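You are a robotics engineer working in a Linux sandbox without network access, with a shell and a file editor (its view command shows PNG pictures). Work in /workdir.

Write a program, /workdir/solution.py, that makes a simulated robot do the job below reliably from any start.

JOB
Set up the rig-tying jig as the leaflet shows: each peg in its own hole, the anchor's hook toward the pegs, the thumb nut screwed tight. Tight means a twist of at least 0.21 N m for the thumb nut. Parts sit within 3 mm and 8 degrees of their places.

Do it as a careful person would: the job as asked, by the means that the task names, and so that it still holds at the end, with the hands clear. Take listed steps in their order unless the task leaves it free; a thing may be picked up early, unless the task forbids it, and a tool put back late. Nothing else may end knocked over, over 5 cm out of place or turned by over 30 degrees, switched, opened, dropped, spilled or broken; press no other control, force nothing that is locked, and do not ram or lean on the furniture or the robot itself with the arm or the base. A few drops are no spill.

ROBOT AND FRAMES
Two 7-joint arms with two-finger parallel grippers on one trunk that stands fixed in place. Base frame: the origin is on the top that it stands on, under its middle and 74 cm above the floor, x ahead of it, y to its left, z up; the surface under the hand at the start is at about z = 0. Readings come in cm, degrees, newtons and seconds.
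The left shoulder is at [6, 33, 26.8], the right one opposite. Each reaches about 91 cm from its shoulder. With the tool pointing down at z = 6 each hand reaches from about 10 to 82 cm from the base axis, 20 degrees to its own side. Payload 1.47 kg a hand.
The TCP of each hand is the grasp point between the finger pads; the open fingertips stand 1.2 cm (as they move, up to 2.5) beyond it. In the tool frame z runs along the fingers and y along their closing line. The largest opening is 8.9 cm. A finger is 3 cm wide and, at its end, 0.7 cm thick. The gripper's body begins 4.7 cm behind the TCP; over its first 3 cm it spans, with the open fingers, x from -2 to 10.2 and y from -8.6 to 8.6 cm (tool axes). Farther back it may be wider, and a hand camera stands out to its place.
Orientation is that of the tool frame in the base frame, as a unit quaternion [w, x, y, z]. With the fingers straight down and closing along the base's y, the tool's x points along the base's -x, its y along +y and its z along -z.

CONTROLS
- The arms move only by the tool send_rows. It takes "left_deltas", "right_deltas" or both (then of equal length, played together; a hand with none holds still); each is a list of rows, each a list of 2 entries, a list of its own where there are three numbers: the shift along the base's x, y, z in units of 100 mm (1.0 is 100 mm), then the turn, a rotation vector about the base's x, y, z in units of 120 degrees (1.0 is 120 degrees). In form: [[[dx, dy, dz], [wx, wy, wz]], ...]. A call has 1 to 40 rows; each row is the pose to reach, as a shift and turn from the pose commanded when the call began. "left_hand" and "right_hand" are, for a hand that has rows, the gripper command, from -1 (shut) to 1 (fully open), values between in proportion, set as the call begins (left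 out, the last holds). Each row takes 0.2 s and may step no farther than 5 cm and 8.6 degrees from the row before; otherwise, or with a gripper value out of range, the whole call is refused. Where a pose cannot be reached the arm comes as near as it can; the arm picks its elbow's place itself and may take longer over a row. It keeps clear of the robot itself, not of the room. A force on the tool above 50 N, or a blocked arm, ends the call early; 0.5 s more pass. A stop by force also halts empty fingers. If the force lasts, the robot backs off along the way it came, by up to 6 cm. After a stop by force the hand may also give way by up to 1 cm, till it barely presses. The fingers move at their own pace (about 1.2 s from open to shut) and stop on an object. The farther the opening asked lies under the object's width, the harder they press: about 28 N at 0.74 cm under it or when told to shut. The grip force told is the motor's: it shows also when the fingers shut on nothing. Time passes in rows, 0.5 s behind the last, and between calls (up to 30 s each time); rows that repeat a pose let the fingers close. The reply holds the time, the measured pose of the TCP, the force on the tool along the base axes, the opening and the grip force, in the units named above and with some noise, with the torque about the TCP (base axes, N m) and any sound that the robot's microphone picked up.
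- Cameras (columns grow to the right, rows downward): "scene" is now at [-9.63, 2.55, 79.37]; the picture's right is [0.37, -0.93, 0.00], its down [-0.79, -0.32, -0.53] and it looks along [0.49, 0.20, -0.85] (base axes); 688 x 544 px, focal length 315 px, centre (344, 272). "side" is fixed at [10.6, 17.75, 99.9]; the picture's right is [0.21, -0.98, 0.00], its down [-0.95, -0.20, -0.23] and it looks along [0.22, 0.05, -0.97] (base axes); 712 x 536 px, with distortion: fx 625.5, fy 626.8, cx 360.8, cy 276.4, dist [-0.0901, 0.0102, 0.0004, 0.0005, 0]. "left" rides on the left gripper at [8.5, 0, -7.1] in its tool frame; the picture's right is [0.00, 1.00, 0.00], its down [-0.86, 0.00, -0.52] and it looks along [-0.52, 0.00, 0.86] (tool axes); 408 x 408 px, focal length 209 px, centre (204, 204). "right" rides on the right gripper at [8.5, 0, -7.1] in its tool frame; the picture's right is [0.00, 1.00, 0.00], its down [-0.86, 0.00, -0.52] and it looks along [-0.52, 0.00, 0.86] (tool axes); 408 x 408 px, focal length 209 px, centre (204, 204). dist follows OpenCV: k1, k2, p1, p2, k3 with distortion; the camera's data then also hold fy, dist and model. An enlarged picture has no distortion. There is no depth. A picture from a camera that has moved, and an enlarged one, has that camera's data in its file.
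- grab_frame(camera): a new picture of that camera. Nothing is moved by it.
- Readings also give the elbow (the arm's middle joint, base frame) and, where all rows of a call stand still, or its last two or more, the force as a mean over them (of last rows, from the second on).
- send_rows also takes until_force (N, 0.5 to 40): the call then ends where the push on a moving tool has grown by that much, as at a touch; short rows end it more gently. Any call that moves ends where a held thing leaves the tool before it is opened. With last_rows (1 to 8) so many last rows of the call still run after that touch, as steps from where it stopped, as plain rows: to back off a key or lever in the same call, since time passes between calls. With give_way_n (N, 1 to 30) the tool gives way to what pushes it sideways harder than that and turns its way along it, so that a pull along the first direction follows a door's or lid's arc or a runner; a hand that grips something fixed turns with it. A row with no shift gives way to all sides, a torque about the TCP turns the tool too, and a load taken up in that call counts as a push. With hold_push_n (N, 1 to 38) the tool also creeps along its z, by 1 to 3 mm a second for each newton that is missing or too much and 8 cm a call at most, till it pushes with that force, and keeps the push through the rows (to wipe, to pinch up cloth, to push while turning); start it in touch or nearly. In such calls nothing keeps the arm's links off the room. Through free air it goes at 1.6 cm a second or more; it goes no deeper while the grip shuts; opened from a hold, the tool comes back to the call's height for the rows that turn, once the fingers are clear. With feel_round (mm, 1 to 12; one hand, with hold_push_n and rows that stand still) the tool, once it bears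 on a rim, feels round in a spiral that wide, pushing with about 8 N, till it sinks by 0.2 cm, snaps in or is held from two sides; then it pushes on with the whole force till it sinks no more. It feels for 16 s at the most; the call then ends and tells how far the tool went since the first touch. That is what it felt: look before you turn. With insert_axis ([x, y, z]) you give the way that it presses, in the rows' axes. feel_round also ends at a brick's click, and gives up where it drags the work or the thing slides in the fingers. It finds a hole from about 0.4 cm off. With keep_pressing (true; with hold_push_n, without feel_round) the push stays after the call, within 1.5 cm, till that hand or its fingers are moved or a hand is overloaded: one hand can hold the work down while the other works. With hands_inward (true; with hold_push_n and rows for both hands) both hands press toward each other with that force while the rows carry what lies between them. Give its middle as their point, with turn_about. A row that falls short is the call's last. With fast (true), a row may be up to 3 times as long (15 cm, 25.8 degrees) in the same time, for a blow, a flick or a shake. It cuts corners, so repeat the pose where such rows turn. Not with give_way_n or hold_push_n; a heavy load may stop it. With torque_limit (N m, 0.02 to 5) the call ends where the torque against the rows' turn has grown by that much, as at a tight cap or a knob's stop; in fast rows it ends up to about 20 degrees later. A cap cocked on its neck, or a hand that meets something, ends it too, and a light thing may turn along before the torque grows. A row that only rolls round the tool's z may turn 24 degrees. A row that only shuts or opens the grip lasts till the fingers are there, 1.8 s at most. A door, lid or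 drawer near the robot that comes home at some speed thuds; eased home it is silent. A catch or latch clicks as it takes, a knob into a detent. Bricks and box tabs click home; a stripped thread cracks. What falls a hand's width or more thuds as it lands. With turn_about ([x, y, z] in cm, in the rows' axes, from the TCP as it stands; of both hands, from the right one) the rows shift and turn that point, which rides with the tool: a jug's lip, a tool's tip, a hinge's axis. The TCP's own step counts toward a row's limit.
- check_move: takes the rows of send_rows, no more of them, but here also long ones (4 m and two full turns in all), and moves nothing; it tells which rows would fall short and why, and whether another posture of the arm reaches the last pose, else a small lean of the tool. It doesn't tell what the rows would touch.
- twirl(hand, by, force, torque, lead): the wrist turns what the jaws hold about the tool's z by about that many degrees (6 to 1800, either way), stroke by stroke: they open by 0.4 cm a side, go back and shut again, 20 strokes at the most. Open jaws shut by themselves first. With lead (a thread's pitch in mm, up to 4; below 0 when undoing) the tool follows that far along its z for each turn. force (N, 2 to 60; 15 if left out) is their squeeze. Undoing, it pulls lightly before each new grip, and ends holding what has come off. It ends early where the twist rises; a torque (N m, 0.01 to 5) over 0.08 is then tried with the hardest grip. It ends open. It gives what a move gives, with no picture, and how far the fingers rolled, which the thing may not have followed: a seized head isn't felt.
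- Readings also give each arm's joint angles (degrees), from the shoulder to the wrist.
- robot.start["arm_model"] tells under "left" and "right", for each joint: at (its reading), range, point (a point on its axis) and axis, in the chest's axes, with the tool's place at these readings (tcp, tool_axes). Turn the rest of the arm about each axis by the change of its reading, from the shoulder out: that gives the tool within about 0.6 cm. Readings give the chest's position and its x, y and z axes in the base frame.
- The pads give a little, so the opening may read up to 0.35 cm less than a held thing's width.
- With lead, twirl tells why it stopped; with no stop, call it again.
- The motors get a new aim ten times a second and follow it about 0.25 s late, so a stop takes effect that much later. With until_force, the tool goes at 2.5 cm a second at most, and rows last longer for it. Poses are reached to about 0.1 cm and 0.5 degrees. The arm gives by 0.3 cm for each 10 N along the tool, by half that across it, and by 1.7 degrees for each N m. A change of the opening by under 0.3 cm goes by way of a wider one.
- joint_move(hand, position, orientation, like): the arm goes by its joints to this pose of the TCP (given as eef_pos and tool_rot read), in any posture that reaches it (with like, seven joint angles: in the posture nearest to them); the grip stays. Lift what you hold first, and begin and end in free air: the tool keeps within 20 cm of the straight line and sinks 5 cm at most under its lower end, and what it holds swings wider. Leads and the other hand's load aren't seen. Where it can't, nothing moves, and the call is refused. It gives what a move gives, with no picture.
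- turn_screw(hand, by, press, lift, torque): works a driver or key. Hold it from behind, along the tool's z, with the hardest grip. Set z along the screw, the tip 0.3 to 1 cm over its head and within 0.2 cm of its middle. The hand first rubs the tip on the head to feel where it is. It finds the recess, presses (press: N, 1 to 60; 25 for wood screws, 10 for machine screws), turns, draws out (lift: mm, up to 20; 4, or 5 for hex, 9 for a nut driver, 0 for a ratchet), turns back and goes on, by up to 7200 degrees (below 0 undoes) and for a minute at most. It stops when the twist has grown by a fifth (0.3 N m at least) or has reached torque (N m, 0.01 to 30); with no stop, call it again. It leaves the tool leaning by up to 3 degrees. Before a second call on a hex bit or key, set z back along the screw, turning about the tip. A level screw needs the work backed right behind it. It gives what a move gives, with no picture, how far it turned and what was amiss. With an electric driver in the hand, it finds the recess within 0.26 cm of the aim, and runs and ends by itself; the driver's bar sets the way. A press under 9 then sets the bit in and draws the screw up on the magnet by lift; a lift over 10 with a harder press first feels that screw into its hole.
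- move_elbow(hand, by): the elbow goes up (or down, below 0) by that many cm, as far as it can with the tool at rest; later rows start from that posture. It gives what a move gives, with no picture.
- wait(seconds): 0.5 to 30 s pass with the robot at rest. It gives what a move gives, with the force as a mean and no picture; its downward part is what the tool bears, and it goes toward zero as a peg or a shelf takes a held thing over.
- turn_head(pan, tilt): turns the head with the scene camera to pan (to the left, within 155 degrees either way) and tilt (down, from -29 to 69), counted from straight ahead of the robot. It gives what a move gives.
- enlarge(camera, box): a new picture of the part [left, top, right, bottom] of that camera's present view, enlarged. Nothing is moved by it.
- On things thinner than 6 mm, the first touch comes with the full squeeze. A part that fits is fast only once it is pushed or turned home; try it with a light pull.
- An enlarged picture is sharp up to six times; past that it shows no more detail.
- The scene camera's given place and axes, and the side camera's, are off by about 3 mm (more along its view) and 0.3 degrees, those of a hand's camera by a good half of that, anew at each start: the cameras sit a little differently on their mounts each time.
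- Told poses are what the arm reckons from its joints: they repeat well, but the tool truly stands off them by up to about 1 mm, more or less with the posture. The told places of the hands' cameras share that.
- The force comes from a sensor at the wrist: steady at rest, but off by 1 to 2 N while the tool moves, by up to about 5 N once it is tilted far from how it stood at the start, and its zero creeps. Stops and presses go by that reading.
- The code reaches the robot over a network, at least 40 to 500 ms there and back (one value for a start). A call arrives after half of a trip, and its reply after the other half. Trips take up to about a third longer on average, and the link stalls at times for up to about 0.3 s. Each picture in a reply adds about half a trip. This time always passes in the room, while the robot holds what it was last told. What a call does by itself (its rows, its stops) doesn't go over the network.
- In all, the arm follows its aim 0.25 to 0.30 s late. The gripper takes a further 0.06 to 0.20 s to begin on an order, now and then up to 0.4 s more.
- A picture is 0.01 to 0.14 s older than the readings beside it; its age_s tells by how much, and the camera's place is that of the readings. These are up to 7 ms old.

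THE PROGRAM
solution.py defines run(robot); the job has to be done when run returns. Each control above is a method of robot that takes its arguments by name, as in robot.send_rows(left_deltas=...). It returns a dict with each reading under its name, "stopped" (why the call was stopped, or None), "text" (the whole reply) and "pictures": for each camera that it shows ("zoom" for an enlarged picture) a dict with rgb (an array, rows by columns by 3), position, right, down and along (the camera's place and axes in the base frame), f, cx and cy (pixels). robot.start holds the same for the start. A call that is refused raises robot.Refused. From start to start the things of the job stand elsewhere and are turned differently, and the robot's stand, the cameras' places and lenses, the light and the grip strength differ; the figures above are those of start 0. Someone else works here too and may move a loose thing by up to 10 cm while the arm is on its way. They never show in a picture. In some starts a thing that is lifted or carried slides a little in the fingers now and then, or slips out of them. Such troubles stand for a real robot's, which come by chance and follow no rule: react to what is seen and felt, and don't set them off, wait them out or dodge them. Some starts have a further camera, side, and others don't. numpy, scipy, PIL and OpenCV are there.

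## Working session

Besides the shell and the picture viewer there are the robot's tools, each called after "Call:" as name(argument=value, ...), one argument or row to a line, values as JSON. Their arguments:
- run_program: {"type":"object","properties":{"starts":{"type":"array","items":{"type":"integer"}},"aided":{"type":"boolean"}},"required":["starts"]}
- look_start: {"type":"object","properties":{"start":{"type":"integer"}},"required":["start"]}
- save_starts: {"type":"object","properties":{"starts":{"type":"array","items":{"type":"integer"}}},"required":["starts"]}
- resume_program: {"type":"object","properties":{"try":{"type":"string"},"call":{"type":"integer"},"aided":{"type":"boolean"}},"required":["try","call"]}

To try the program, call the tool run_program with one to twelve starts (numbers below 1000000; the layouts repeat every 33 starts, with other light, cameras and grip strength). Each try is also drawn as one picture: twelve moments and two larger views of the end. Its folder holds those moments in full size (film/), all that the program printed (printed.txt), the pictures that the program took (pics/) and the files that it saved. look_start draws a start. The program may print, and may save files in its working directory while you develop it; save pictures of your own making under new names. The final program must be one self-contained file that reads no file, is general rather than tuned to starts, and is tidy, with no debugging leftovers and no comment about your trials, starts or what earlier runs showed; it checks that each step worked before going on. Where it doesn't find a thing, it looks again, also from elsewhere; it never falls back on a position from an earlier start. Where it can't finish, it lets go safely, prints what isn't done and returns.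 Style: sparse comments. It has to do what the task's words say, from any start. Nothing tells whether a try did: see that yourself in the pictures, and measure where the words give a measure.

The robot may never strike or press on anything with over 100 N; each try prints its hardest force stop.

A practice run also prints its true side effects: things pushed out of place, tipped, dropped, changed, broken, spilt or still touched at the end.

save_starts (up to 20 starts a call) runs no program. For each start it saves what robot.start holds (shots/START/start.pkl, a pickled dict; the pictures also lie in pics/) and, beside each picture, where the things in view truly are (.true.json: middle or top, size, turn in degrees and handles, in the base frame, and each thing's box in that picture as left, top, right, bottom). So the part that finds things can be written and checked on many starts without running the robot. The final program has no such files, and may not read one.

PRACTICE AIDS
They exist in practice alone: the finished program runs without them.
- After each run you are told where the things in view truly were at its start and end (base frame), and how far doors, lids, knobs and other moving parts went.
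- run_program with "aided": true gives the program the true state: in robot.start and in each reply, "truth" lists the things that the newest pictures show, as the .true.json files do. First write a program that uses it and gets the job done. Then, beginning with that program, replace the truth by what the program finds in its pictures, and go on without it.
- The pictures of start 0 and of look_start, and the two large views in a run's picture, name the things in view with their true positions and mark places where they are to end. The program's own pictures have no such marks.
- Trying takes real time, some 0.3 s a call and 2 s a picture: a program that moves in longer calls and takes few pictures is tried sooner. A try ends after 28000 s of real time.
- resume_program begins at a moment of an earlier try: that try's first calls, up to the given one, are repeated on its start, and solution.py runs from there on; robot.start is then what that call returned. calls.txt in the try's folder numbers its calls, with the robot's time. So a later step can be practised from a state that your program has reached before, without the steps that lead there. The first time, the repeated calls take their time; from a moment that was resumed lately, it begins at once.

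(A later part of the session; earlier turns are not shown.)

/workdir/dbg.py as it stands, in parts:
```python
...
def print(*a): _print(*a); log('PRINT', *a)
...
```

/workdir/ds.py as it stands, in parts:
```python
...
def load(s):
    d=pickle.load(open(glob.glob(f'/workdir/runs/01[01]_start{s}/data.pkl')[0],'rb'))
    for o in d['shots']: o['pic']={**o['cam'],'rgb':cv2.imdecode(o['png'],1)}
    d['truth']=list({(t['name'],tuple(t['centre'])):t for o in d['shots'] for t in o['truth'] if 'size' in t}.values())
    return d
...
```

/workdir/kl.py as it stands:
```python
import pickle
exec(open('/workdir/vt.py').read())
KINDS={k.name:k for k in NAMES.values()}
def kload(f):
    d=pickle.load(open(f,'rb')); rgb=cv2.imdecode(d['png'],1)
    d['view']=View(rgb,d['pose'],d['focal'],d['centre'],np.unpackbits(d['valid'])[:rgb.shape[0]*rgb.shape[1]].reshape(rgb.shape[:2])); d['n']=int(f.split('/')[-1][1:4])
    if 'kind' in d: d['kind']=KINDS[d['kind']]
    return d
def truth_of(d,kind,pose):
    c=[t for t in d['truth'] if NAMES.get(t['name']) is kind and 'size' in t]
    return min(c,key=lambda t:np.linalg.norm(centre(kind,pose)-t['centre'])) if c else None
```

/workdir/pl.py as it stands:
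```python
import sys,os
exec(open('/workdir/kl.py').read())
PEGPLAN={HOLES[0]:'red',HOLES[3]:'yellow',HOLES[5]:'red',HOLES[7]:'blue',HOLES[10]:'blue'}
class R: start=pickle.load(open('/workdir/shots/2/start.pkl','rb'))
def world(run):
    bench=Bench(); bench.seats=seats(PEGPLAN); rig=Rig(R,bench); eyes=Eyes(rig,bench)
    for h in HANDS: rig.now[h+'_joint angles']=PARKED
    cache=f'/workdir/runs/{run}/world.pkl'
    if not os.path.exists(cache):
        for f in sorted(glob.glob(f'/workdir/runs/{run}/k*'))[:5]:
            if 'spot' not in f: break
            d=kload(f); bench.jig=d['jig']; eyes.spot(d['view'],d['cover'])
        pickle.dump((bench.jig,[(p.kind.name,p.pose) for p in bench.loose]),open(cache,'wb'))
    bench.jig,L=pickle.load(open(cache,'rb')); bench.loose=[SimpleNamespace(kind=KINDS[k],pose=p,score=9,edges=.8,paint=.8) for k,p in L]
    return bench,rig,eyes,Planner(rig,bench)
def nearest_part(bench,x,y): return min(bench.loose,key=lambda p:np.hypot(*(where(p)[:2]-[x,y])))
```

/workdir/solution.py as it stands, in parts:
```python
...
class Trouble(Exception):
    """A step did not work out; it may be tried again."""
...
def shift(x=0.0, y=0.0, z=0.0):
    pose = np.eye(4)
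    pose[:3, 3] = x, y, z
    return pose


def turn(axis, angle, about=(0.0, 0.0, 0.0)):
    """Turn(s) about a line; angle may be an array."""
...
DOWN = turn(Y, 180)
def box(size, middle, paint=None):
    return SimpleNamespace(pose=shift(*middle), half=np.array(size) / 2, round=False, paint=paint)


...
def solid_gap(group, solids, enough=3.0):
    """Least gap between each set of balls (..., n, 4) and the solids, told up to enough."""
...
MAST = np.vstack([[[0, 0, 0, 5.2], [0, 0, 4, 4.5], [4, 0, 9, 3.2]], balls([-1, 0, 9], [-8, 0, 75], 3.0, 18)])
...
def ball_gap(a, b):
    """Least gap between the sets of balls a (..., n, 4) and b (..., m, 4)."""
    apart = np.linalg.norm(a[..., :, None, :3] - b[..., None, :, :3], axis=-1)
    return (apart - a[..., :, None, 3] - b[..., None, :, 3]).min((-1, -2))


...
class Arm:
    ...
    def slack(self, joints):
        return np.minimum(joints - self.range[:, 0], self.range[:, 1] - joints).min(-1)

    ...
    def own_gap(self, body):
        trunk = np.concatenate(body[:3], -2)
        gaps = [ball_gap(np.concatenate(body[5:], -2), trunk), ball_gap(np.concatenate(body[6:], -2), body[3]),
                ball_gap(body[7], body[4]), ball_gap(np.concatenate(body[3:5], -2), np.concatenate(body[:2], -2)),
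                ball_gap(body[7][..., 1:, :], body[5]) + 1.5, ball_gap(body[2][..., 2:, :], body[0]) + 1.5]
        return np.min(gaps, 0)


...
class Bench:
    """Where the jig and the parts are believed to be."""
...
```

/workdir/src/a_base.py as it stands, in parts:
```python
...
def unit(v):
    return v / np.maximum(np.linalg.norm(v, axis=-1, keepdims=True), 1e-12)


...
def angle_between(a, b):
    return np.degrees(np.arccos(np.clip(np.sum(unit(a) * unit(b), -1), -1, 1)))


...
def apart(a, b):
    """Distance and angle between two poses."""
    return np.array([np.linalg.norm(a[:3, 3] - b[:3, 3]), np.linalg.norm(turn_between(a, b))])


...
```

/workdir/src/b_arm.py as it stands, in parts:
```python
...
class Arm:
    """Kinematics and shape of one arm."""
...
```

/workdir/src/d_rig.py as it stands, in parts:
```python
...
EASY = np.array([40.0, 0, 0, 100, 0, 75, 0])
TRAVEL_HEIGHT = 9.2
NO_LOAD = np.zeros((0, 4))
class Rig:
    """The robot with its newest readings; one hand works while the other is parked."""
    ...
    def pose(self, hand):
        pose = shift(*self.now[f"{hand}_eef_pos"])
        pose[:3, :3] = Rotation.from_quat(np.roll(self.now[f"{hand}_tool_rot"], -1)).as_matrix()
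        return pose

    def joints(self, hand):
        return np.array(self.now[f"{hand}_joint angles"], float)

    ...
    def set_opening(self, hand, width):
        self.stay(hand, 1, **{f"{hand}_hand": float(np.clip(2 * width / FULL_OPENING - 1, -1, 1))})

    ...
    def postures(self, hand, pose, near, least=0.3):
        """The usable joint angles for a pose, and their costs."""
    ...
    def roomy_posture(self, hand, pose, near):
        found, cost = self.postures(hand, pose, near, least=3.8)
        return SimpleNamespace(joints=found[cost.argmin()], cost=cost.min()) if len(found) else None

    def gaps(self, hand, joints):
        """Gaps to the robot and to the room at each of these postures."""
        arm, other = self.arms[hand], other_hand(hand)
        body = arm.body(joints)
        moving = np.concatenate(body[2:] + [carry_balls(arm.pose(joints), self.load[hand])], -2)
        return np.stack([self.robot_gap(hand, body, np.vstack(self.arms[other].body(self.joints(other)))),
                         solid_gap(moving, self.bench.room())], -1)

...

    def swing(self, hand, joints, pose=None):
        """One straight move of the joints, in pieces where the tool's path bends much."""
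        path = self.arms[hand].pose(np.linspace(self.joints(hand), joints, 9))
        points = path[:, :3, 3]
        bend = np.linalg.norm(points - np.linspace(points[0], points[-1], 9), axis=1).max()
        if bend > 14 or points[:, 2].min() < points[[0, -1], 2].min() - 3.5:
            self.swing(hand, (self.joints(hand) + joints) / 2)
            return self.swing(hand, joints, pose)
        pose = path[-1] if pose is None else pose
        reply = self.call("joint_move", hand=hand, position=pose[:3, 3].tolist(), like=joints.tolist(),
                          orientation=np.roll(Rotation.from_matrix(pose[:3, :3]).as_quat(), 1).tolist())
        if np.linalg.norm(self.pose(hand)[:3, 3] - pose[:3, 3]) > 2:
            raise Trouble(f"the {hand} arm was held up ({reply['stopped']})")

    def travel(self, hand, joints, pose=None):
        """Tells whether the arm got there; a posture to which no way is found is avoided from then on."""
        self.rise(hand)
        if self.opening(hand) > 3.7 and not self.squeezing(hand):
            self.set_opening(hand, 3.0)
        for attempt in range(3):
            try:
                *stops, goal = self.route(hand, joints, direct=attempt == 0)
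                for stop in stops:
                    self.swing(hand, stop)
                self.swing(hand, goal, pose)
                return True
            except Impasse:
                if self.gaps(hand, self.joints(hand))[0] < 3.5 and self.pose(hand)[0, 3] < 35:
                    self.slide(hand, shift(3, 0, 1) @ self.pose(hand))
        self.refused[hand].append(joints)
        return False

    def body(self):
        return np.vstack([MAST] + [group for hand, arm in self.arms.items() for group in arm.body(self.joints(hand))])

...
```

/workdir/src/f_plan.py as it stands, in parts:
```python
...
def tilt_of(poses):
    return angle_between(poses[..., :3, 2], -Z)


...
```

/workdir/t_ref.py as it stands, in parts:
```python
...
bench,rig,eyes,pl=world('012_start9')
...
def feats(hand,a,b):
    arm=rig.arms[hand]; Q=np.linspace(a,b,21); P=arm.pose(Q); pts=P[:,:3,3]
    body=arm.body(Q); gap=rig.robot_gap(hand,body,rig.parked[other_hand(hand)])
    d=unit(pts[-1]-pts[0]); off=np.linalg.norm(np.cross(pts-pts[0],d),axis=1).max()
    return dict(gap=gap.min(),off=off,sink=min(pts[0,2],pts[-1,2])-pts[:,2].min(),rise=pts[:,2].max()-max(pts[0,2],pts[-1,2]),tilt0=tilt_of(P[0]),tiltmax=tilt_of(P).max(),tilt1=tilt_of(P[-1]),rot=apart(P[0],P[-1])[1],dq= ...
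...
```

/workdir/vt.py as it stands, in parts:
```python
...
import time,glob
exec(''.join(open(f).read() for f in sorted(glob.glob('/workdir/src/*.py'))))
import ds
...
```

```bash
cd /workdir && cat > t_ref2.py <<'EOF'
__name__='x'
exec(open('/workdir/t_ref.py').read())
out=[]
for r in rows:
    if abs(r[5]-3)<.06: continue
    arm=rig.arms[r[1]]; Q=np.linspace(r[2],r[3],21); P=arm.pose(Q); g=P[:,2,:3]; F=feats(*r[1:4])
    if F['gap']<4: continue
    a0=angle_between(g,g[0]); a1=angle_between(g,g[-1]); B=np.concatenate(arm.body(Q)[2:],-2)
    out.append((a0.max(),'%s %s %s g01 %.0f max0 %.0f detour %.0f  | t %.0f %.0f | way %.0f off %.0f rot %.0f'%(r[0][4:],r[4],r[5],a0[-1],a0.max(),(a0+a1).max()-a0[-1],F['tilt0'],F['tilt1'],apart(P[0],P[-1])[0],F['off'],F['rot']),r[3].round()))
for o in sorted(out,key=lambda o:o[0])[:40]: print(o[1],o[2])
EOF
python t_ref2.py
```

```text
start2/l NO 4.48 g01 3 max0 5 detour 4  | t 48 51 | way 27 off 3 rot 36 [ 42. -13. -35. 140.  66.   0.  41.]
start7/l NO 1.61 g01 6 max0 6 detour 9  | t 52 49 | way 23 off 5 rot 50 [130. -27. -80. 134.  25.  16.  42.]
start10/ NO 2.0 g01 7 max0 7 detour 2  | t 51 44 | way 22 off 1 rot 40 [  28.   25.   19.  120.  -99.  -23. -120.]
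start2/l NO 4.48 g01 5 max0 7 detour 11  | t 48 46 | way 42 off 8 rot 58 [ 48. -11. -28. 137.  48.  13.  58.]
start2/l NO 4.48 g01 8 max0 8 detour 1  | t 48 56 | way 20 off 2 rot 31 [ 33. -16. -36. 138.  66.   0.  34.]
start14/ NO 1.36 g01 8 max0 9 detour 16  | t 53 47 | way 28 off 7 rot 36 [ -44.  -26.   49.  141. -105.  -24.   69.]
start2/l NO 4.48 g01 2 max0 9 detour 17  | t 48 47 | way 42 off 8 rot 57 [ 37.  -6. -20. 130.  47.  14.  55.]
start14/ NO 1.36 g01 5 max0 10 detour 13  | t 53 55 | way 24 off 5 rot 36 [-38. -24.  41. 138. -96. -21.  58.]
start2/l NO 4.48 g01 10 max0 10 detour 6  | t 48 45 | way 35 off 6 rot 49 [ 56. -12. -45. 139.  49.  12.  58.]
start7/l ok 1.61 g01 10 max0 10 detour 0  | t 46 52 | way 18 off 1 rot 34 [134. -23. -88. 126.  86. -23.   6.]
start2/l NO 4.48 g01 10 max0 10 detour 3  | t 48 53 | way 23 off 3 rot 35 [ 30. -12. -28. 139.  60.  -3.  39.]
start14/ NO 1.36 g01 6 max0 10 detour 11  | t 53 56 | way 20 off 4 rot 31 [-42. -22.  41. 136. -96. -20.  59.]
start2/l NO 4.48 g01 11 max0 11 detour 9  | t 48 46 | way 42 off 8 rot 78 [ 53. -14. -34. 138.  47.  17.  32.]
start14/ NO 1.36 g01 6 max0 11 detour 20  | t 53 50 | way 27 off 7 rot 46 [ -46.  -32.   46.  142. -100.  -32.   51.]
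start7/l NO 1.61 g01 12 max0 12 detour 1  | t 52 58 | way 15 off 2 rot 38 [134. -34. -88. 130.  43.   6.  28.]
start14/ NO 1.36 g01 11 max0 13 detour 10  | t 53 57 | way 23 off 5 rot 46 [-40. -27.  41. 138. -94. -23.  40.]
start2/l NO 4.48 g01 13 max0 13 detour 5  | t 48 52 | way 32 off 5 rot 62 [ 46. -17. -39. 138.  50.  11.  29.]
start7/l NO 1.61 g01 10 max0 13 detour 15  | t 52 51 | way 26 off 7 rot 64 [136. -45. -83. 128.  -3.  29.  56.]
start14/ NO 1.36 g01 13 max0 13 detour 19  | t 53 45 | way 30 off 9 rot 56 [ -50.  -31.   54.  139. -104.  -34.   48.]
start7/l NO 1.61 g01 12 max0 13 detour 13  | t 52 53 | way 18 off 5 rot 17 [105.   3. -65. 115.  51.  18.  62.]
start7/l NO 1.61 g01 13 max0 14 detour 7  | t 52 59 | way 23 off 4 rot 23 [118.  -3. -72. 115.  53.  14.  54.]
start2/l NO 4.48 g01 15 max0 15 detour 9  | t 48 47 | way 41 off 8 rot 72 [ 40.  -6. -24. 130.  48.  15.  34.]
start2/l NO 4.48 g01 15 max0 15 detour 11  | t 48 36 | way 48 off 11 rot 68 [ 48.  -8. -21. 138.  39.  21.  69.]
start2/l NO 4.48 g01 16 max0 16 detour 3  | t 48 56 | way 33 off 5 rot 55 [ 39. -13. -31. 133.  58.   6.  29.]
start7/l NO 1.61 g01 16 max0 16 detour 1  | t 52 65 | way 17 off 1 rot 23 [124.  -3. -84. 115.  74.   3.  13.]
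start7/l NO 1.61 g01 17 max0 17 detour 2  | t 52 63 | way 19 off 2 rot 36 [125.  -7. -80. 117.  71.   9.   6.]
start7/l NO 1.61 g01 17 max0 17 detour 9  | t 52 53 | way 18 off 5 rot 20 [109.  -0. -66. 118.  53.  16.  63.]
start7/l NO 1.61 g01 17 max0 17 detour 9  | t 52 53 | way 18 off 5 rot 20 [109.  -0. -66. 118.  53.  16.  63.]
start7/l NO 1.61 g01 17 max0 17 detour 8  | t 52 58 | way 28 off 5 rot 51 [116.  -2. -64. 115.  57.  18.  16.]
start10/ ok 2.0 g01 18 max0 18 detour 0  | t 35 51 | way 10 off 2 rot 32 [  29.   28.   22.  101.  -69.    5. -119.]
start2/l NO 4.48 g01 18 max0 18 detour 14  | t 48 36 | way 45 off 11 rot 90 [ 40.  -4. -21. 130.  38.  28.  34.]
start7/l NO 1.61 g01 18 max0 18 detour 6  | t 52 54 | way 29 off 7 rot 65 [136. -42. -82. 132.  13.  27.  51.]
start7/l NO 1.61 g01 19 max0 19 detour 16  | t 46 38 | way 29 off 8 rot 75 [136.  14. -99. 132.  68.  29.  11.]
start10/ NO 2.0 g01 12 max0 20 detour 15  | t 35 44 | way 30 off 4 rot 68 [  28.   25.   19.  120.  -99.  -23. -120.]
start2/l NO 4.48 g01 21 max0 21 detour 6  | t 48 47 | way 34 off 6 rot 39 [ 41. -13. -31. 139.  48.  12.  79.]
start7/l NO 1.61 g01 21 max0 21 detour 7  | t 52 55 | way 23 off 6 rot 45 [118.  12. -75. 112.  68.  20.  12.]
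start7/l NO 1.61 g01 22 max0 22 detour 8  | t 52 54 | way 23 off 5 rot 48 [119.   9. -75. 113.  63.  21.  12.]
start7/l NO 1.61 g01 22 max0 22 detour 8  | t 52 54 | way 23 off 5 rot 48 [119.   9. -75. 113.  63.  21.  12.]
start7/l NO 1.61 g01 22 max0 22 detour 9  | t 52 55 | way 24 off 6 rot 49 [110.   3. -63. 114.  53.  17.  18.]
start7/l NO 1.61 g01 22 max0 22 detour 9  | t 52 55 | way 24 off 6 rot 49 [110.   3. -63. 114.  53.  17.  18.]
```

```bash
cd /workdir && ls shots | tr '\n' ' '; cat > mk_probe.py <<'EOF'
import pickle,sys,json,numpy as np
s=pickle.load(open('shots/%s/start.pkl'%sys.argv[1],'rb'))
S={'arm_model':s['arm_model'],'chest position':list(map(float,s['chest position']))}
src=open('src/a_base.py').read()+open('src/b_arm.py').read()
open('solution.py','w').write(src+'\nSTART='+json.dumps(S,default=lambda a:np.asarray(a).tolist())+'\n'+open(sys.argv[2]).read())
EOF
cat > probe_jm.py <<'EOF'
def run(robot):
    arm=Arm(START,'left'); st={'now':robot.start}
    J=lambda: np.array(st['now']['left_joint angles'],float)
    def jm(q,like=True):
        p=arm.pose(q); a=dict(hand='left',position=p[:3,3].tolist(),orientation=np.roll(Rotation.from_matrix(p[:3,:3]).as_quat(),1).tolist())
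        if like: a['like']=q.tolist()
        try: st['now']=robot.joint_move(**a); return 'ok(%.0f)'%np.abs(J()-q).max()
        except robot.Refused as e: return 'NO'
    q0=J(); print(q0, st['now']['left_eef_pos'], st['now']['left_grip_width'])
    for j in range(7):
        out=[]
        for d in (-5,5,-15,15,-30,30,-50,50):
            q=q0.copy(); q[j]+=d; p=arm.pose(q)[:3,3]
            if p[2]<14 or p[0]>52+0.62*(p[2]-6)-2: out.append('%d:skip'%d); continue
            r=jm(q); b=jm(q0) if r!='NO' else ''
            out.append('%d:%s/%s'%(d,r,b))
            if b=='NO': q0=J(); out.append('NEWBASE %s'%q0)
        print(j+1,' '.join(out))
    for q in ([130,-27,-80,134,25,16,42],[134,-34,-88,130,43,6,28],[148,46,-104,139,50,66,12]):
        q=np.array(q,float); out=[]
        for s in (1,.75,.5,.25):
            r=jm(q0+s*(q-q0)); out.append((s,r,jm(q0) if r!='NO' else ''))
        print(q,out)
EOF
python mk_probe.py 7 probe_jm.py
```

```text
0 1 10 11 12 13 14 15 16 17 18 19 2 3 4 5 6 7 8 9 
```

Call:
resume_program(
  try="014_start7",
  call=165,
  aided=true,
)

```text
start 7: the program crashed; ended at 368 s after 0 calls; force stops 0; side effects: line guide is still touched; picture: runs/015_start7/film.png
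truly, at the start (base frame, cm): red peg middle [14.2, 12.3, 2.3], turned 92.0 degrees; blue peg middle [43.6, 46.5, 3.5], turned -98.0 degrees; yellow peg middle [19.3, 34.4, 3.5], turned 99.0 degrees; blue peg middle [21.4, 28.6, 3.5], turned 42.0 degrees; red peg middle [20.1, 12.3, 3.5], turned 64.0 degrees; line guide middle [48.1, 28.7, 3.8], turned -156.0 degrees; felt pad middle [24.7, -10.5, 2.3], turned -90.0 degrees; leader spool middle [15.8, -9.4, 1.1], turned -166.0 degrees; brake disc middle [42.2, 6.0, 2.2], turned -90.0 degrees; thumb nut middle [31.9, -19.4, 2.0], turned 37.0 degrees; jig leaflet middle [62.7, 13.0, 13.3], turned -90.0 degrees; green peg middle [29.7, 42.0, 3.6], turned -90.0 degrees; yellow reel cloth middle [62.4, 43.4, 1.4], its own corners [[54.8, 52.9, 0.1], [53.9, 36.5, 0.1], [68.3, 35.3, 0.1], [69.6, 53.9, 0.1]], 37% lying open; jig base middle [30.2, 13.0, 4.2], turned -90.0 degrees; jig kit board middle [35.2, 13.0, 1.3], turned -90.0 degrees; green bait towel middle [51.9, 63.0, 1.6], its own corners [[40.9, 54.4, 1.2], [62.0, 55.2, 0.3], [59.9, 73.2, 0.6], [43.4, 69.9, 3.9]], 37% lying open
truly, at the end (base frame, cm): red peg middle [14.2, 12.3, 2.3], turned 92.0 degrees; blue peg middle [43.6, 46.5, 3.5], turned -98.0 degrees; yellow peg middle [19.3, 34.4, 3.5], turned 99.0 degrees; blue peg middle [21.4, 28.6, 3.5], turned 42.0 degrees; red peg middle [20.1, 12.3, 3.5], turned 64.0 degrees; hook anchor middle [30.2, 28.2, 4.1], turned -90.0 degrees; line guide middle [56.8, 4.7, 23.9], turned 166.0 degrees; felt pad middle [24.7, -10.5, 2.3], turned -90.0 degrees; leader spool middle [15.8, -9.4, 1.1], turned -166.0 degrees; brake disc middle [42.2, 6.0, 2.2], turned -90.0 degrees; thumb nut middle [31.9, -19.4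, 2.0], turned 36.0 degrees; jig leaflet middle [62.7, 13.0, 13.3], turned -90.0 degrees; jig kit board middle [35.2, 13.0, 1.3], turned -90.0 degrees; jig base middle [30.2, 13.0, 4.2], turned -90.0 degrees
88, in _run_code
          ~~~~~~~~~~~~~~^^^^^^^^^^^^^^^
  File "<frozen runpy>", line 294, in run_path
  File "<frozen runpy>", line 98, in _run_module_code
  File "<frozen runpy>", line 88, in _run_code
  File "solution.py", line 288, in <module>
    START={"arm_model": {"left": {"at": [-59.86, -20.21, 40.2, 117.86, 13.16, 78.15, 155.8], "range": [[-175.0, 175.0], [-116.0, 118.0], [-175.0, 175.0], [-3.0, 181.0], [-175.0, 175.0], [-95.0, 178.0], [-175.0, 175.0]], "point": [[6.0, 33.0, 0.0], [6.0, 33.0, 0.0], [0.92, 24.25, 27.5], [5.74, 25.8, 28.89], [38.45, 38.57, 29.24], [38.45, 38.57, 29.24], [45.38, 41.68, 19.54]], "axis": [[0.0, 0.0, -1.0], [-0.8648, 0.5021, 0.0], [0.1734, 0.2988, -0.9384], [-0.3565, 0.9073, 0.223], [-0.8927, -0.4012, 0.2053], [-0.4099, 0.9121, 0.0001], [0.0001, -0.0001, 1.0]], "slides": [false, false, false, false, false, false, false], "tcp": [45.38, 41.68, 4.56], "tool_axes": [[-1.0, -0.0001, 0.0001], [-0.0001, 1.0, 0.0001], [-0.0001, 0.0001, -1.0]]}, "right": {"at": [28.39, 8.53, 12.09, 91.23, -1.79, 80.42, -139.29], "range": [[-175.0, 175.0], [-116.0, 118.0], [-175.0, 175.0], [-3.0, 181.0], [-175.0, 175.0], [-95.0, 178.0], [-175.0, 175.0]], "point": [[6.0, -33.0, 0.0], [6.0, -33.0, 0.0], [9.82, -30.93, 28.98], [13.77, -27.55, 28.22], [40.52, -4.89, 30.17], [40.52, -4.89, 30.17], [46.29, 0.06, 20.47]], "axis": [[0.0, 0.0, 1.0], [-0.4755, 0.8797, 0.0], [0.1305, 0.0705, 0.9889], [-0.6472, 0.7617, 0.0311], [0.7481, 0.6425, -0.1661], [-0.6515, 0.7587, 0.0002], [0.0001, 0.0004, -1.0]], "slides": [false, false, false, false, false, false, false],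 "tcp": [46.29, 0.07, 5.49], "tool_axes": [[-1.0, 0.001, -0.0001], [0.001, 1.0, 0.0004], [0.0001, 0.0004, -1.0]]}}, "chest position": [0.0, -0.0, 26.81]}
                                                                                                                                                                                                                                                                                                                                                                                                                                                                                                                                                                                             ^^^^^
NameError: name 'false' is not defined. Did you mean: 'False'?
```

```bash
cd /workdir && sed -i "s/json.dumps(S,default=lambda a:np.asarray(a).tolist())/repr(json.loads(json.dumps(S,default=lambda a:np.asarray(a).tolist())))/" mk_probe.py && python mk_probe.py 7 probe_jm.py && python -c "import runpy; runpy.run_path('solution.py')"
```

```text
(no output)
```

Call:
resume_program(
  try="014_start7",
  call=165,
  aided=true,
)

```text
start 7: the program ran to its end; ended at 549 s after 118 calls; force stops 0; side effects: line guide is still touched; picture: runs/016_start7/film.png
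truly, at the start (base frame, cm): red peg middle [14.2, 12.3, 2.3], turned 92.0 degrees; blue peg middle [43.6, 46.5, 3.5], turned -98.0 degrees; yellow peg middle [19.3, 34.4, 3.5], turned 99.0 degrees; blue peg middle [21.4, 28.6, 3.5], turned 42.0 degrees; red peg middle [20.1, 12.3, 3.5], turned 64.0 degrees; line guide middle [48.1, 28.7, 3.8], turned -156.0 degrees; felt pad middle [24.7, -10.5, 2.3], turned -90.0 degrees; leader spool middle [15.8, -9.4, 1.1], turned -166.0 degrees; brake disc middle [42.2, 6.0, 2.2], turned -90.0 degrees; thumb nut middle [31.9, -19.4, 2.0], turned 37.0 degrees; jig leaflet middle [62.7, 13.0, 13.3], turned -90.0 degrees; green peg middle [29.7, 42.0, 3.6], turned -90.0 degrees; yellow reel cloth middle [62.4, 43.4, 1.4], its own corners [[54.8, 52.9, 0.1], [53.9, 36.5, 0.1], [68.3, 35.3, 0.1], [69.6, 53.9, 0.1]], 37% lying open; jig base middle [30.2, 13.0, 4.2], turned -90.0 degrees; jig kit board middle [35.2, 13.0, 1.3], turned -90.0 degrees; green bait towel middle [51.9, 63.0, 1.6], its own corners [[40.9, 54.4, 1.2], [62.0, 55.2, 0.3], [59.9, 73.2, 0.6], [43.4, 69.9, 3.9]], 37% lying open
truly, at the end (base frame, cm): red peg middle [14.2, 12.3, 2.3], turned 92.0 degrees; blue peg middle [43.6, 46.5, 3.5], turned -98.0 degrees; yellow peg middle [19.3, 34.4, 3.5], turned 99.0 degrees; blue peg middle [21.4, 28.6, 3.5], turned 42.0 degrees; red peg middle [20.1, 12.3, 3.5], turned 64.0 degrees; hook anchor middle [30.2, 28.2, 4.1], turned -90.0 degrees; line guide middle [57.7, 4.5, 23.1], turned 166.0 degrees; felt pad middle [24.7, -10.5, 2.3], turned -90.0 degrees; leader spool middle [15.8, -9.4, 1.1], turned -166.0 degrees; brake disc middle [42.2, 6.0, 2.2], turned -90.0 degrees; thumb nut middle [31.9, -19.4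, 2.0], turned 36.0 degrees; jig leaflet middle [63.2, 13.2, 13.3], turned -91.0 degrees; jig kit board middle [35.2, 13.0, 1.3], turned -90.0 degrees; jig base middle [30.2, 13.0, 4.2], turned -90.0 degrees
[134.1 -23.3 -87.4 126.1  87.2 -23.2   4.8] [55.47, 5.64, 25.24] 1.61
1 -5:ok(2)/ok(3) 5:ok(2)/ok(2) -15:ok(3)/ok(2) 15:ok(2)/ok(2) -30:skip 30:ok(2)/ok(3) -50:ok(2)/ok(2) 50:ok(25)/ok(3)
2 -5:ok(2)/ok(2) 5:ok(2)/ok(2) -15:ok(2)/ok(2) 15:ok(6)/ok(3) -30:ok(2)/ok(3) 30:ok(4)/ok(2) -50:ok(2)/ok(2) 50:ok(2)/ok(2)
3 -5:ok(1)/ok(3) 5:ok(4)/ok(2) -15:skip 15:ok(4)/ok(2) -30:skip 30:ok(6)/ok(2) -50:skip 50:ok(6)/ok(3)
4 -5:ok(2)/ok(2) 5:ok(2)/ok(2) -15:ok(1)/ok(2) 15:ok(3)/ok(3) -30:ok(1)/ok(2) 30:skip -50:ok(2)/ok(2) 50:skip
5 -5:ok(3)/ok(2) 5:ok(1)/ok(2) -15:ok(3)/ok(3) 15:ok(2)/ok(2) -30:ok(2)/ok(3) 30:ok(3)/ok(2) -50:ok(3)/ok(3) 50:ok(4)/ok(4)
6 -5:ok(2)/ok(2) 5:ok(2)/ok(2) -15:ok(2)/ok(1) 15:ok(1)/ok(2) -30:ok(2)/ok(4) 30:ok(0)/ok(2) -50:ok(3)/ok(2) 50:NO/
7 -5:ok(3)/ok(2) 5:ok(2)/ok(3) -15:ok(3)/ok(2) 15:ok(1)/ok(2) -30:ok(3)/ok(2) 30:ok(2)/ok(3) -50:ok(2)/ok(2) 50:ok(2)/ok(2)
[130. -27. -80. 134.  25.  16.  42.] [(1, 'NO', ''), (0.75, 'NO', ''), (0.5, 'ok(1)', 'ok(2)'), (0.25, 'ok(2)', 'ok(2)')]
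[134. -34. -88. 130.  43.   6.  28.] [(1, 'ok(1)', 'ok(2)'), (0.75, 'ok(1)', 'ok(2)'), (0.5, 'ok(1)', 'ok(2)'), (0.25, 'ok(1)', 'ok(3)')]
[ 148.   46. -104.  139.   50.   66.   12.] [(1, 'NO', ''), (0.75, 'NO', ''), (0.5, 'NO', ''), (0.25, 'ok(0)', 'ok(2)')]
```

```bash
cd /workdir && cat > probe_jm.py <<'EOF'
import pickle
def run(robot):
    arm=Arm(START,'left'); st={'now':robot.start}; rng=np.random.default_rng(1); out=[]
    J=lambda: np.array(st['now']['left_joint angles'],float)
    room=[box((400,400,20),(0,0,0)), box((20,400,200),(62,0,0))]
    def jm(q,tag):
        p=arm.pose(q); q0=J(); a=dict(hand='left',like=q.tolist(),position=p[:3,3].tolist(),orientation=np.roll(Rotation.from_matrix(p[:3,:3]).as_quat(),1).tolist())
        try: st['now']=robot.joint_move(**a); r=True
        except robot.Refused as e: r=False
        out.append(dict(q0=q0,q=q,q1=J(),ok=r,tag=tag,w=st['now']['left_grip_width'])); return r
    def good(a,b,first=False):
        Q=np.linspace(a,b,9); body=arm.body(Q); P=arm.pose(Q)[:,:3,3]
        clear=solid_gap(np.concatenate(body[2:],-2),room)
        return arm.slack(b)>10 and arm.own_gap(body).min()>6 and ball_gap(np.concatenate(body[2:],-2),MAST).min()>5 and clear.min()>=min(clear[0],1)-.2 and clear[-1]>1 and P[:,1].min()>-15 and P[:,2].min()>P[[0,-1],2].min()-2.5 and np.linalg.norm(P-np.linspace(P[0],P[-1],9),axis=1).max()<12 and P[-1,2]<50 and P[-1,0]>20
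    def walk(n,tag):
        for i in range(n):
            for k in range(3000):
                q=J()+rng.normal(0,rng.choice([12,22,32]),7)
                if abs(q[5])<60 and good(J(),q): break
            else: return
            jm(q,tag)
    walk(130,'load')
    while True:
        here=np.array(st['now']['left_eef_pos']); break
    st['now']=robot.send_rows(left_deltas=[[[0,0,0],[0,0,0]]]*3,left_hand=0.0)
    walk(70,'empty')
    pickle.dump(out,open('jm.pkl','wb'))
    for t in ('load','empty'): print(t,sum(o['tag']==t for o in out),'refused',sum(o['tag']==t and not o['ok'] for o in out))
EOF
python mk_probe.py 7 probe_jm.py && python -c "import runpy; runpy.run_path('solution.py')"
```

```text
(no output)
```

Call:
resume_program(
  try="014_start7",
  call=165,
  aided=true,
)

```text
start 7: the program ran to its end; ended at 417 s after 27 calls; force stops 0; side effects: none; picture: runs/017_start7/film.png
truly, at the start (base frame, cm): red peg middle [14.2, 12.3, 2.3], turned 92.0 degrees; blue peg middle [43.6, 46.5, 3.5], turned -98.0 degrees; yellow peg middle [19.3, 34.4, 3.5], turned 99.0 degrees; blue peg middle [21.4, 28.6, 3.5], turned 42.0 degrees; red peg middle [20.1, 12.3, 3.5], turned 64.0 degrees; line guide middle [48.1, 28.7, 3.8], turned -156.0 degrees; felt pad middle [24.7, -10.5, 2.3], turned -90.0 degrees; leader spool middle [15.8, -9.4, 1.1], turned -166.0 degrees; brake disc middle [42.2, 6.0, 2.2], turned -90.0 degrees; thumb nut middle [31.9, -19.4, 2.0], turned 37.0 degrees; jig leaflet middle [62.7, 13.0, 13.3], turned -90.0 degrees; green peg middle [29.7, 42.0, 3.6], turned -90.0 degrees; yellow reel cloth middle [62.4, 43.4, 1.4], its own corners [[54.8, 52.9, 0.1], [53.9, 36.5, 0.1], [68.3, 35.3, 0.1], [69.6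, 53.9, 0.1]], 37% lying open; jig base middle [30.2, 13.0, 4.2], turned -90.0 degrees; jig kit board middle [35.2, 13.0, 1.3], turned -90.0 degrees; green bait towel middle [51.9, 63.0, 1.6], its own corners [[40.9, 54.4, 1.2], [62.0, 55.2, 0.3], [59.9, 73.2, 0.6], [43.4, 69.9, 3.9]], 37% lying open
truly, at the end (base frame, cm): red peg middle [14.2, 12.3, 2.3], turned 92.0 degrees; blue peg middle [43.6, 46.5, 3.5], turned -98.0 degrees; yellow peg middle [19.3, 34.4, 3.5], turned 99.0 degrees; blue peg middle [21.4, 28.6, 3.5], turned 42.0 degrees; red peg middle [20.1, 12.3, 3.5], turned 64.0 degrees; hook anchor middle [30.2, 28.2, 4.1], turned -90.0 degrees; line guide middle [47.0, 25.7, 2.0], turned 127.0 degrees; felt pad middle [24.7, -10.5, 2.3], turned -90.0 degrees; leader spool middle [15.8, -9.4, 1.1], turned -166.0 degrees; brake disc middle [42.2, 6.0, 2.2], turned -90.0 degrees; thumb nut middle [31.9, -19.4, 2.0], turned 36.0 degrees; green peg middle [29.7, 42.0, 3.6], turned -90.0 degrees; jig leaflet middle [62.7, 13.0, 13.3], turned -90.0 degrees; yellow reel cloth middle [62.4, 43.4, 1.4], its own corners [[54.8, 52.9, 0.1], [53.9, 36.5, 0.1], [68.3, 35.3, 0.1], [69.6, 53.9, 0.1]], 37% lying open; jig kit board middle [35.2, 13.0, 1.3], turned -90.0 degrees; jig base middle [30.2, 13.0, 4.2], turned -90.0 degrees
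load 26 refused 0
empty 0 refused 0
```

```bash
cd /workdir && cat > t_jm.py <<'EOF'
exec(open('/workdir/pl.py').read())
bench,rig,eyes,pl=world('012_start9'); arm=rig.arms['left']
O=pickle.load(open(sys.argv[1],'rb'))
def F(a,b):
    Q=np.linspace(a,b,21); P=arm.pose(Q); g=P[:,2,:3]; pts=P[:,:3,3]; d=unit(pts[-1]-pts[0])
    return 'way %.0f off %.0f rot %.0f g01 %.0f tilt %.0f %.0f %.0f'%(*apart(P[0],P[-1])[:1],np.linalg.norm(np.cross(pts-pts[0],d),axis=1).max(),apart(P[0],P[-1])[1],angle_between(g[0],g[-1]),tilt_of(P[0]),tilt_of(P).max(),tilt_of(P[-1]))
if __name__=='__main__':
  for o in O[:int(sys.argv[2])]: print(o['tag'],o['ok'],o['q'].round().astype(int),'miss %.0f'%np.abs(o['q1']-o['q']).max(),F(o['q0'],o['q']),arm.pose(o['q'])[:3,3].round())
EOF
python t_jm.py runs/017_start7/jm.pkl 30
```

```text
load True [121 -28 -63 134  95 -29 -15] miss 3 way 10 off 0 rot 19 g01 11 tilt 51 51 50 [46.  3. 27.]
load True [119 -41 -42 162 108 -53   7] miss 4 way 23 off 2 rot 22 g01 19 tilt 50 50 32 [29. 13. 17.]
load True [ 95 -36 -24 158 101 -40   8] miss 4 way 10 off 0 rot 16 g01 16 tilt 32 48 48 [35. 10. 25.]
load True [ 83 -68 -24 148 120 -34 -29] miss 0 way 17 off 1 rot 28 g01 27 tilt 48 71 71 [36. 15. 40.]
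load True [ 66 -64 -31 158 118 -26 -14] miss 0 way 13 off 1 rot 25 g01 18 tilt 71 71 62 [39. 22. 29.]
load True [ 85 -63 -31 142 128 -49   1] miss 2 way 6 off 0 rot 22 g01 21 tilt 61 61 52 [37. 20. 34.]
load True [ 57 -78 -42 159 117 -39  -7] miss 1 way 16 off 1 rot 17 g01 6 tilt 52 58 58 [39. 34. 26.]
load True [ 57 -68 -52 154 125 -34 -31] miss 0 way 4 off 0 rot 13 g01 10 tilt 58 58 51 [40. 35. 22.]
load True [ 10 -68 -32 149 111 -30 -16] miss 0 way 33 off 4 rot 54 g01 25 tilt 51 73 73 [32. 61. 39.]
load True [ 15 -76 -32 133 134 -41 -19] miss 7 way 8 off 0 rot 26 g01 26 tilt 73 75 75 [27. 61. 45.]
load True [  3 -72 -40 149 134 -42 -41] miss 1 way 16 off 1 rot 27 g01 27 tilt 75 75 56 [25. 59. 30.]
load True [ 13 -71 -37 139 141 -21 -44] miss 2 way 18 off 1 rot 30 g01 28 tilt 56 84 84 [34. 58. 44.]
load True [  9 -74 -49 128 138 -27 -31] miss 2 way 17 off 1 rot 29 g01 23 tilt 83 83 82 [25. 71. 43.]
load True [  9 -63 -79 142 139 -17   2] miss 3 way 26 off 2 rot 55 g01 53 tilt 82 82 60 [25. 69. 17.]
load True [ 31 -80 -79 143 162  -1 -22] miss 7 way 23 off 1 rot 32 g01 28 tilt 60 87 87 [42. 58. 29.]
load True [ 37 -66 -86 150 159  17 -15] miss 5 way 8 off 0 rot 7 g01 5 tilt 87 87 82 [46. 55. 22.]
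load True [ 33 -78 -72 161 147  29  -8] miss 3 way 16 off 1 rot 26 g01 26 tilt 83 108 108 [45. 47. 36.]
load True [ 26 -76 -82 144 142  35  35] miss 3 way 25 off 2 rot 44 g01 42 tilt 108 110 110 [39. 72. 36.]
load True [ 26 -78 -86 148 151  16  37] miss 4 way 12 off 1 rot 26 g01 22 tilt 110 110 92 [41. 64. 26.]
load True [  7 -73 -78 150 152  25  33] miss 3 way 15 off 1 rot 24 g01 13 tilt 93 99 99 [31. 73. 32.]
load True [  5 -81 -92 152 164  28  39] miss 4 way 9 off 1 rot 33 g01 32 tilt 99 99 91 [27. 75. 24.]
load True [ 15 -75 -92 156 153  41  55] miss 2 way 7 off 0 rot 10 g01 8 tilt 91 98 98 [34. 72. 26.]
load True [ 56 -58 -71 157 109   1  30] miss 4 way 41 off 6 rot 123 g01 95 tilt 98 99 69 [46. 34. 18.]
load True [ 23 -89 -80 146 135  12  -1] miss 22 way 36 off 4 rot 63 g01 38 tilt 69 104 104 [39. 67. 32.]
load True [ 27 -49 -74 154 146  24  17] miss 0 way 14 off 1 rot 21 g01 21 tilt 104 104 83 [45. 57. 24.]
load True [ 47 -72 -80 165 135  19  13] miss 5 way 25 off 2 rot 36 g01 10 tilt 83 92 92 [45. 32. 24.]
```

```bash
cd /workdir && python - <<'EOF'
import re
s=open('src/d_rig.py').read()
old=s[s.index('    def swing('):s.index('    def travel(')]
new='''    def swing(self, hand, joints, pose=None, halvings=5):
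        """One straight move of the joints; in halves where the tool's path bends much or the whole is refused."""
        start = self.joints(hand)
        path = self.arms[hand].pose(np.linspace(start, joints, 9))
        points, pose = path[:, :3, 3], path[-1] if pose is None else pose
        bend = np.linalg.norm(points - np.linspace(points[0], points[-1], 9), axis=1).max()
        if not halvings or (bend < 14 and points[:, 2].min() > points[[0, -1], 2].min() - 3.5):
            try:
                reply = self.call("joint_move", hand=hand, position=pose[:3, 3].tolist(), like=joints.tolist(),
                                  orientation=np.roll(Rotation.from_matrix(pose[:3, :3]).as_quat(), 1).tolist())
                if np.linalg.norm(self.pose(hand)[:3, 3] - pose[:3, 3]) > 2:
                    raise Trouble(f"the {hand} arm was held up ({reply['stopped']})")
                return
            except Impasse:
                if not halvings or np.abs(joints - start).max() < 10 or self.gaps(hand, joints)[0] < ROOMY:
                    raise
        self.swing(hand, (start + joints) / 2, None, halvings - 1)
        self.swing(hand, joints, pose, halvings - 1)

'''
s=s.replace(old,new).replace('least=3.8','least=ROOMY').replace('TRAVEL_HEIGHT = 9.2','TRAVEL_HEIGHT, ROOMY = 9.2, 3.8')
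open('src/d_rig.py','w').write(s)
EOF
cat > mk_probe2.py <<'EOF'
import pickle,sys,json,numpy as np,glob
s=pickle.load(open('shots/%s/start.pkl'%sys.argv[1],'rb'))
S={'arm_model':s['arm_model'],'chest position':list(map(float,s['chest position']))}
src=''.join(open(f).read() for f in sorted(glob.glob('src/*.py')))
open('solution.py','w').write(src+'\nSTART='+repr(json.loads(json.dumps(S,default=lambda a:np.asarray(a).tolist())))+'\n'+''.join(open(f).read() for f in sys.argv[2:]))
EOF
cat > probe_jm.py <<'EOF'
import pickle
def run(robot):
    robot.start={**robot.start,**START}
    bench=Bench(); bench.jig=shift(30.17,12.94,0)@turn(Z,-90); rig=Rig(robot,bench); rng=np.random.default_rng(2); out=[]
    arm=rig.arms['left']; oc=Rig.call
    def call(self,name,**a):
        q0=self.joints('left')
        try: r=oc(self,name,**a); ok=True; return r
        except Impasse: ok=False; raise
        finally:
            if name=='joint_move': out.append(dict(q0=q0,q=np.array(a['like']),q1=self.joints('left'),ok=ok,tag=tag))
    Rig.call=call
    for tag in ('load','empty'):
        for i in range(16):
            while True:
                tool=shift(rng.uniform(22,46),rng.uniform(0,45),15)@turn(Z,rng.uniform(0,360))@DOWN@turn(Y,rng.uniform(-30,30))
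                f,c=rig.postures('left',tool,EASY,least=4.5); k=(f[:,5]<0)==(i%2==1) if len(f) else []
                if np.any(k): break
            q=f[k][c[k].argmin()]; n=len(out)
            ok=rig.travel('left',q,tool)
            print(tag,i,ok,len(out)-n,'refused',sum(not o['ok'] for o in out[n:]),'miss %.0f'%np.abs(rig.joints('left')-q).max(),end=' | ')
        rig.set_opening('left',3.0)
    pickle.dump(out,open('jm.pkl','wb'))
EOF
python mk_probe2.py 7 probe_jm.py && python -c "import runpy; runpy.run_path('solution.py')"
```

```text
(no output)
```

Call:
resume_program(
  try="014_start7",
  call=165,
  aided=true,
)

```text
start 7: the program ran to its end; ended at 610 s after 136 calls; force stops 0; side effects: none; picture: runs/018_start7/film.png
truly, at the start (base frame, cm): red peg middle [14.2, 12.3, 2.3], turned 92.0 degrees; blue peg middle [43.6, 46.5, 3.5], turned -98.0 degrees; yellow peg middle [19.3, 34.4, 3.5], turned 99.0 degrees; blue peg middle [21.4, 28.6, 3.5], turned 42.0 degrees; red peg middle [20.1, 12.3, 3.5], turned 64.0 degrees; line guide middle [48.1, 28.7, 3.8], turned -156.0 degrees; felt pad middle [24.7, -10.5, 2.3], turned -90.0 degrees; leader spool middle [15.8, -9.4, 1.1], turned -166.0 degrees; brake disc middle [42.2, 6.0, 2.2], turned -90.0 degrees; thumb nut middle [31.9, -19.4, 2.0], turned 37.0 degrees; jig leaflet middle [62.7, 13.0, 13.3], turned -90.0 degrees; green peg middle [29.7, 42.0, 3.6], turned -90.0 degrees; yellow reel cloth middle [62.4, 43.4, 1.4], its own corners [[54.8, 52.9, 0.1], [53.9, 36.5, 0.1], [68.3, 35.3, 0.1], [69.6, 53.9, 0.1]], 37% lying open; jig base middle [30.2, 13.0, 4.2], turned -90.0 degrees; jig kit board middle [35.2, 13.0, 1.3], turned -90.0 degrees; green bait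 towel middle [51.9, 63.0, 1.6], its own corners [[40.9, 54.4, 1.2], [62.0, 55.2, 0.3], [59.9, 73.2, 0.6], [43.4, 69.9, 3.9]], 37% lying open
truly, at the end (base frame, cm): red peg middle [14.2, 12.3, 2.3], turned 92.0 degrees; blue peg middle [43.6, 46.5, 3.5], turned -98.0 degrees; yellow peg middle [19.3, 34.4, 3.5], turned 99.0 degrees; blue peg middle [21.4, 28.6, 3.5], turned 42.0 degrees; red peg middle [20.1, 12.3, 3.5], turned 64.0 degrees; hook anchor middle [30.2, 28.2, 4.1], turned -90.0 degrees; line guide middle [26.7, 9.2, 4.0], turned 149.0 degrees; felt pad middle [24.7, -10.5, 2.3], turned -90.0 degrees; leader spool middle [15.8, -9.4, 1.1], turned -166.0 degrees; brake disc middle [42.2, 6.0, 2.2], turned -90.0 degrees; thumb nut middle [31.9, -19.4, 2.0], turned 36.0 degrees; jig kit board middle [35.2, 13.0, 1.3], turned -90.0 degrees; jig base middle [30.2, 13.0, 4.2], turned -90.0 degrees; jig leaflet middle [63.0, 12.9, 13.3], turned -89.0 degrees; green peg middle [29.7, 42.0, 3.6], turned -90.0 degrees; yellow reel cloth middle [62.4, 43.4, 1.4], its own corners [[54.8, 52.9, 0.1], [53.9, 36.5, 0.1], [68.3, 35.3, 0.1], [69.6, 53.9, 0.1]], 37% lying open
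load 0 True 4 refused 1 miss 5 | load 1 True 8 refused 3 miss 13 | load 2 True 6 refused 2 miss 0 | load 3 True 6 refused 2 miss 1 | load 4 True 6 refused 2 miss 1 | load 5 True 5 refused 1 miss 1 | load 6 True 7 refused 2 miss 3 | load 7 True 6 refused 2 miss 4 | load 8 True 6 refused 2 miss 0 | load 9 True 6 refused 2 miss 0 | load 10 True 6 refused 2 miss 0 | load 11 True 7 refused 2 miss 0 | load 12 True 10 refused 4 miss 2 | load 13 True 6 refused 2 miss 3 | load 14 True 6 refused 2 miss 1 | load 15 True 6 refused 2 miss 3 | empty 0 True 2 refused 0 miss 1 | empty 1 True 3 refused 0 miss 2 | empty 2 True 2 refused 0 miss 5 | empty 3 True 2 refused 0 miss 1 | empty 4 True 2 refused 0 miss 0 | empty 5 True 2 refused 0 miss 1 | empty 6 True 2 refused 0 miss 4 | empty 7 True 2 refused 0 miss 0 | empty 8 True 2 refused 0 miss 2 | empty 9 True 2 refused 0 miss 0 | empty 10 True 1 refused 0 miss 3 | empty 11 True 2 refused 0 miss 1 | empty 12 True 3 refused 0 miss 1 | empty 13 True 2 refused 0 miss 1 | empty 14 True 2 refused 0 miss 0 | empty 15 True 2 refused 0 miss 0 |
```

```bash
cd /workdir && cat > t_jm2.py <<'EOF'
__name__='x'
exec(open('/workdir/t_jm.py').read())
bench.jig=shift(30.17,12.94,0)@turn(Z,-90)
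R_=[]
for o in O:
    Q=np.linspace(o['q0'],o['q1'] if o['ok'] else o['q'],41); P=arm.pose(Q); body=arm.body(Q); g=P[:,2,:3]
    o['room']=solid_gap(np.concatenate(body[2:],-2),bench.room()[1:2],20).min()
    rots=Rotation.from_matrix(P[:,:3,:3]); 
    from scipy.spatial.transform import Slerp
    sl=Slerp([0,1],rots[[0,-1]])(np.linspace(0,1,41)); dev=np.degrees((sl.inv()*rots).magnitude()).max()
    R_.append((o['ok'],o['tag'],np.abs(Q[0]-Q[-1]).max(),np.abs(Q[0]-Q[-1])[5],apart(P[0],P[-1])[0],apart(P[0],P[-1])[1],dev,angle_between(g,g[0]).max(),angle_between(g[0],g[-1]),tilt_of(P[0]),tilt_of(P).max(),tilt_of(P[-1]),angle_between(P[0,:3,2],P[-1,:3,2]),Q[0,5],Q[-1,5]))
print(sorted((round(o['room'],1),i) for i,o in enumerate(O) if o['ok'])[:8])
print('dq dq6 way rot dev gmax g01 t0 tmax t1 dz j6 j6')
for r in sorted([r for r in R_ if r[1]=='load' and (not r[0] or r[4]>20 or r[3]>30)],key=lambda r:r[4])[:60]: print('ok' if r[0] else 'NO',np.array(r[2:]).round().astype(int))
EOF
python t_jm2.py runs/018_start7/jm.pkl
```

```text
[(np.int64(1), 69), (np.int64(1), 70), (np.int64(1), 126), (np.int64(2), 30), (np.int64(2), 32), (np.int64(2), 33), (np.int64(2), 66), (np.int64(2), 71)]
dq dq6 way rot dev gmax g01 t0 tmax t1 dz j6 j6
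NO [ 49  24   2  21   3  21  21  49  52  49  11   0 -23]
NO [ 36  27   5  21   4  14  14  43  46  45  20 -14  13]
NO [ 49  46   6  65   5  25  25  37  53  51  30  24 -21]
NO [ 35  30   9  60   1  19  19  39  46  46  26 -19  11]
NO [ 36  27  10  31   4  19  19  57  57  42  19   1 -26]
NO [ 36  16  10  60   1  37  37  63  63  54  23  -1 -18]
NO [ 42  32  10  21   6  19  19  62  62  49  20   8 -23]
NO [ 37  22  10  33   2  17  17  45  47  44   7   3 -19]
NO [ 27  20  11  29   1  15  15  52  62  62  18 -27  -7]
NO [ 39  25  11  21   5  15  15  43  58  58  19 -27  -2]
NO [ 99  48  12  45  14  39  39  49  52  28  24   0 -47]
NO [ 37  31  13  21   6   9   6  55  64  60  17 -25   6]
ok [ 61  30  14  52   9  42  42  17  28  28  45 -73 -43]
ok [ 33  30  15  57   2  13  13  27  39  39  34 -50 -19]
NO [ 62  30  16  31   7  31  31  28  47  47  29 -43 -13]
NO [ 64  54  17  43  12  38  38  29  46  45  43 -42  13]
NO [ 64  30  17  29   6  29  29  47  48  36  25 -14  17]
NO [ 54  40  17  52   5  24  24  52  62  60  27 -27  13]
NO [ 71  32  18 121   6  75  75  64  65  54  43  14 -18]
ok [ 36  31  18  73   2  18  18  40  40  23  42 -27 -58]
ok [63 30 18 42  6 35 35 36 36  3 34 17 47]
ok [ 41  33  19  46   5  41  41  49  49   8  41 -23 -56]
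NO [ 35  31  19  75   1  21  21  47  47  40  35   4 -27]
ok [ 84  48  19 150  13  90  90  65  65  24  50  30  78]
NO [ 38  24  20  47   3   5   4  43  48  46  31 -19   6]
NO [ 68  61  21 117   6  22  22  27  46  46  55 -50  11]
ok [72 51 22 58 15 58 58 58 58  0 58 -2 48]
ok [ 69  31  23 119   9  37  37  54  54  27  55 -19 -50]
ok [ 33  33  24  54   2  43  43  56  56  23  52 -10 -43]
ok [65 54 24 56 12 56 56 45 45 18 55 12 67]
NO [123  60  24  65  28  52  52  17  47  47  59 -73 -13]
ok [76 53 24 68 13 55 55  6 57 57 59 54  1]
NO [ 33  33  25  45   4  19  19  74  74  56  39  23 -10]
NO [ 83  53  26 153  16  84  84  51  66  65  66 -23  30]
ok [ 36  31  26  48   6  47  47   8  55  55  47 -56 -25]
NO [ 84  64  26  57  21  55  55  62  62   8  54   8 -55]
ok [52 44 26 65  5 51 51 19 37 37 56 69 24]
ok [140  63  26 131 176  85  81  24  64  64  40  78  14]
ok [ 68  61  27 111  10  27  27  46  46  21  60  11  72]
NO [ 72  55  27  66  14  56  56  57  57   4  54   1 -53]
NO [ 74  45  27  62   8  25  25  45  47  28  24   3 -42]
ok [76 48 28 87 12 52 52 47 47  6 50  6 54]
ok [74 63 28 79 15 79 79 61 61 19 79  6 69]
ok [ 55  41  28  70   7  53  53  17  52  52  63 -68 -27]
ok [100  48  29  75  13  49  49   0  49  49  49  48   0]
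NO [ 73  51  29  55  17  55  55   4  58  58  55 -53  -2]
NO [127  60  29  55  23  48  48  47  48   3  46 -14  47]
ok [84 64 29 83 20 80 80 21 62 62 73 72  8]
ok [ 70  63  31 143   7  30  30  18  47  47  64  67   4]
NO [143  64  31 131 179  89  83  64  65  27  83  14 -50]
NO [ 70  62  32 148   6  27  26  47  47  23  64   4 -58]
ok [ 63  47  33  94   9  51  51  51  51  17  67 -21 -68]
NO [ 73  48  34  92  10  26  24  23  48  46  55 -43   6]
ok [72 44 35 67  8 47 47  3 45 45 45 47  3]
ok [68 68 35 69 22 66 66 12 74 74 63 91 23]
NO [ 73  62  35  55  25  56  52   8  64  60  52 -56   6]
ok [108  78  38  72   5  55  55  60  60  12  49  13  91]
NO [ 66  66  44  95  14  58  58  74  74  23  83  23 -43]
```

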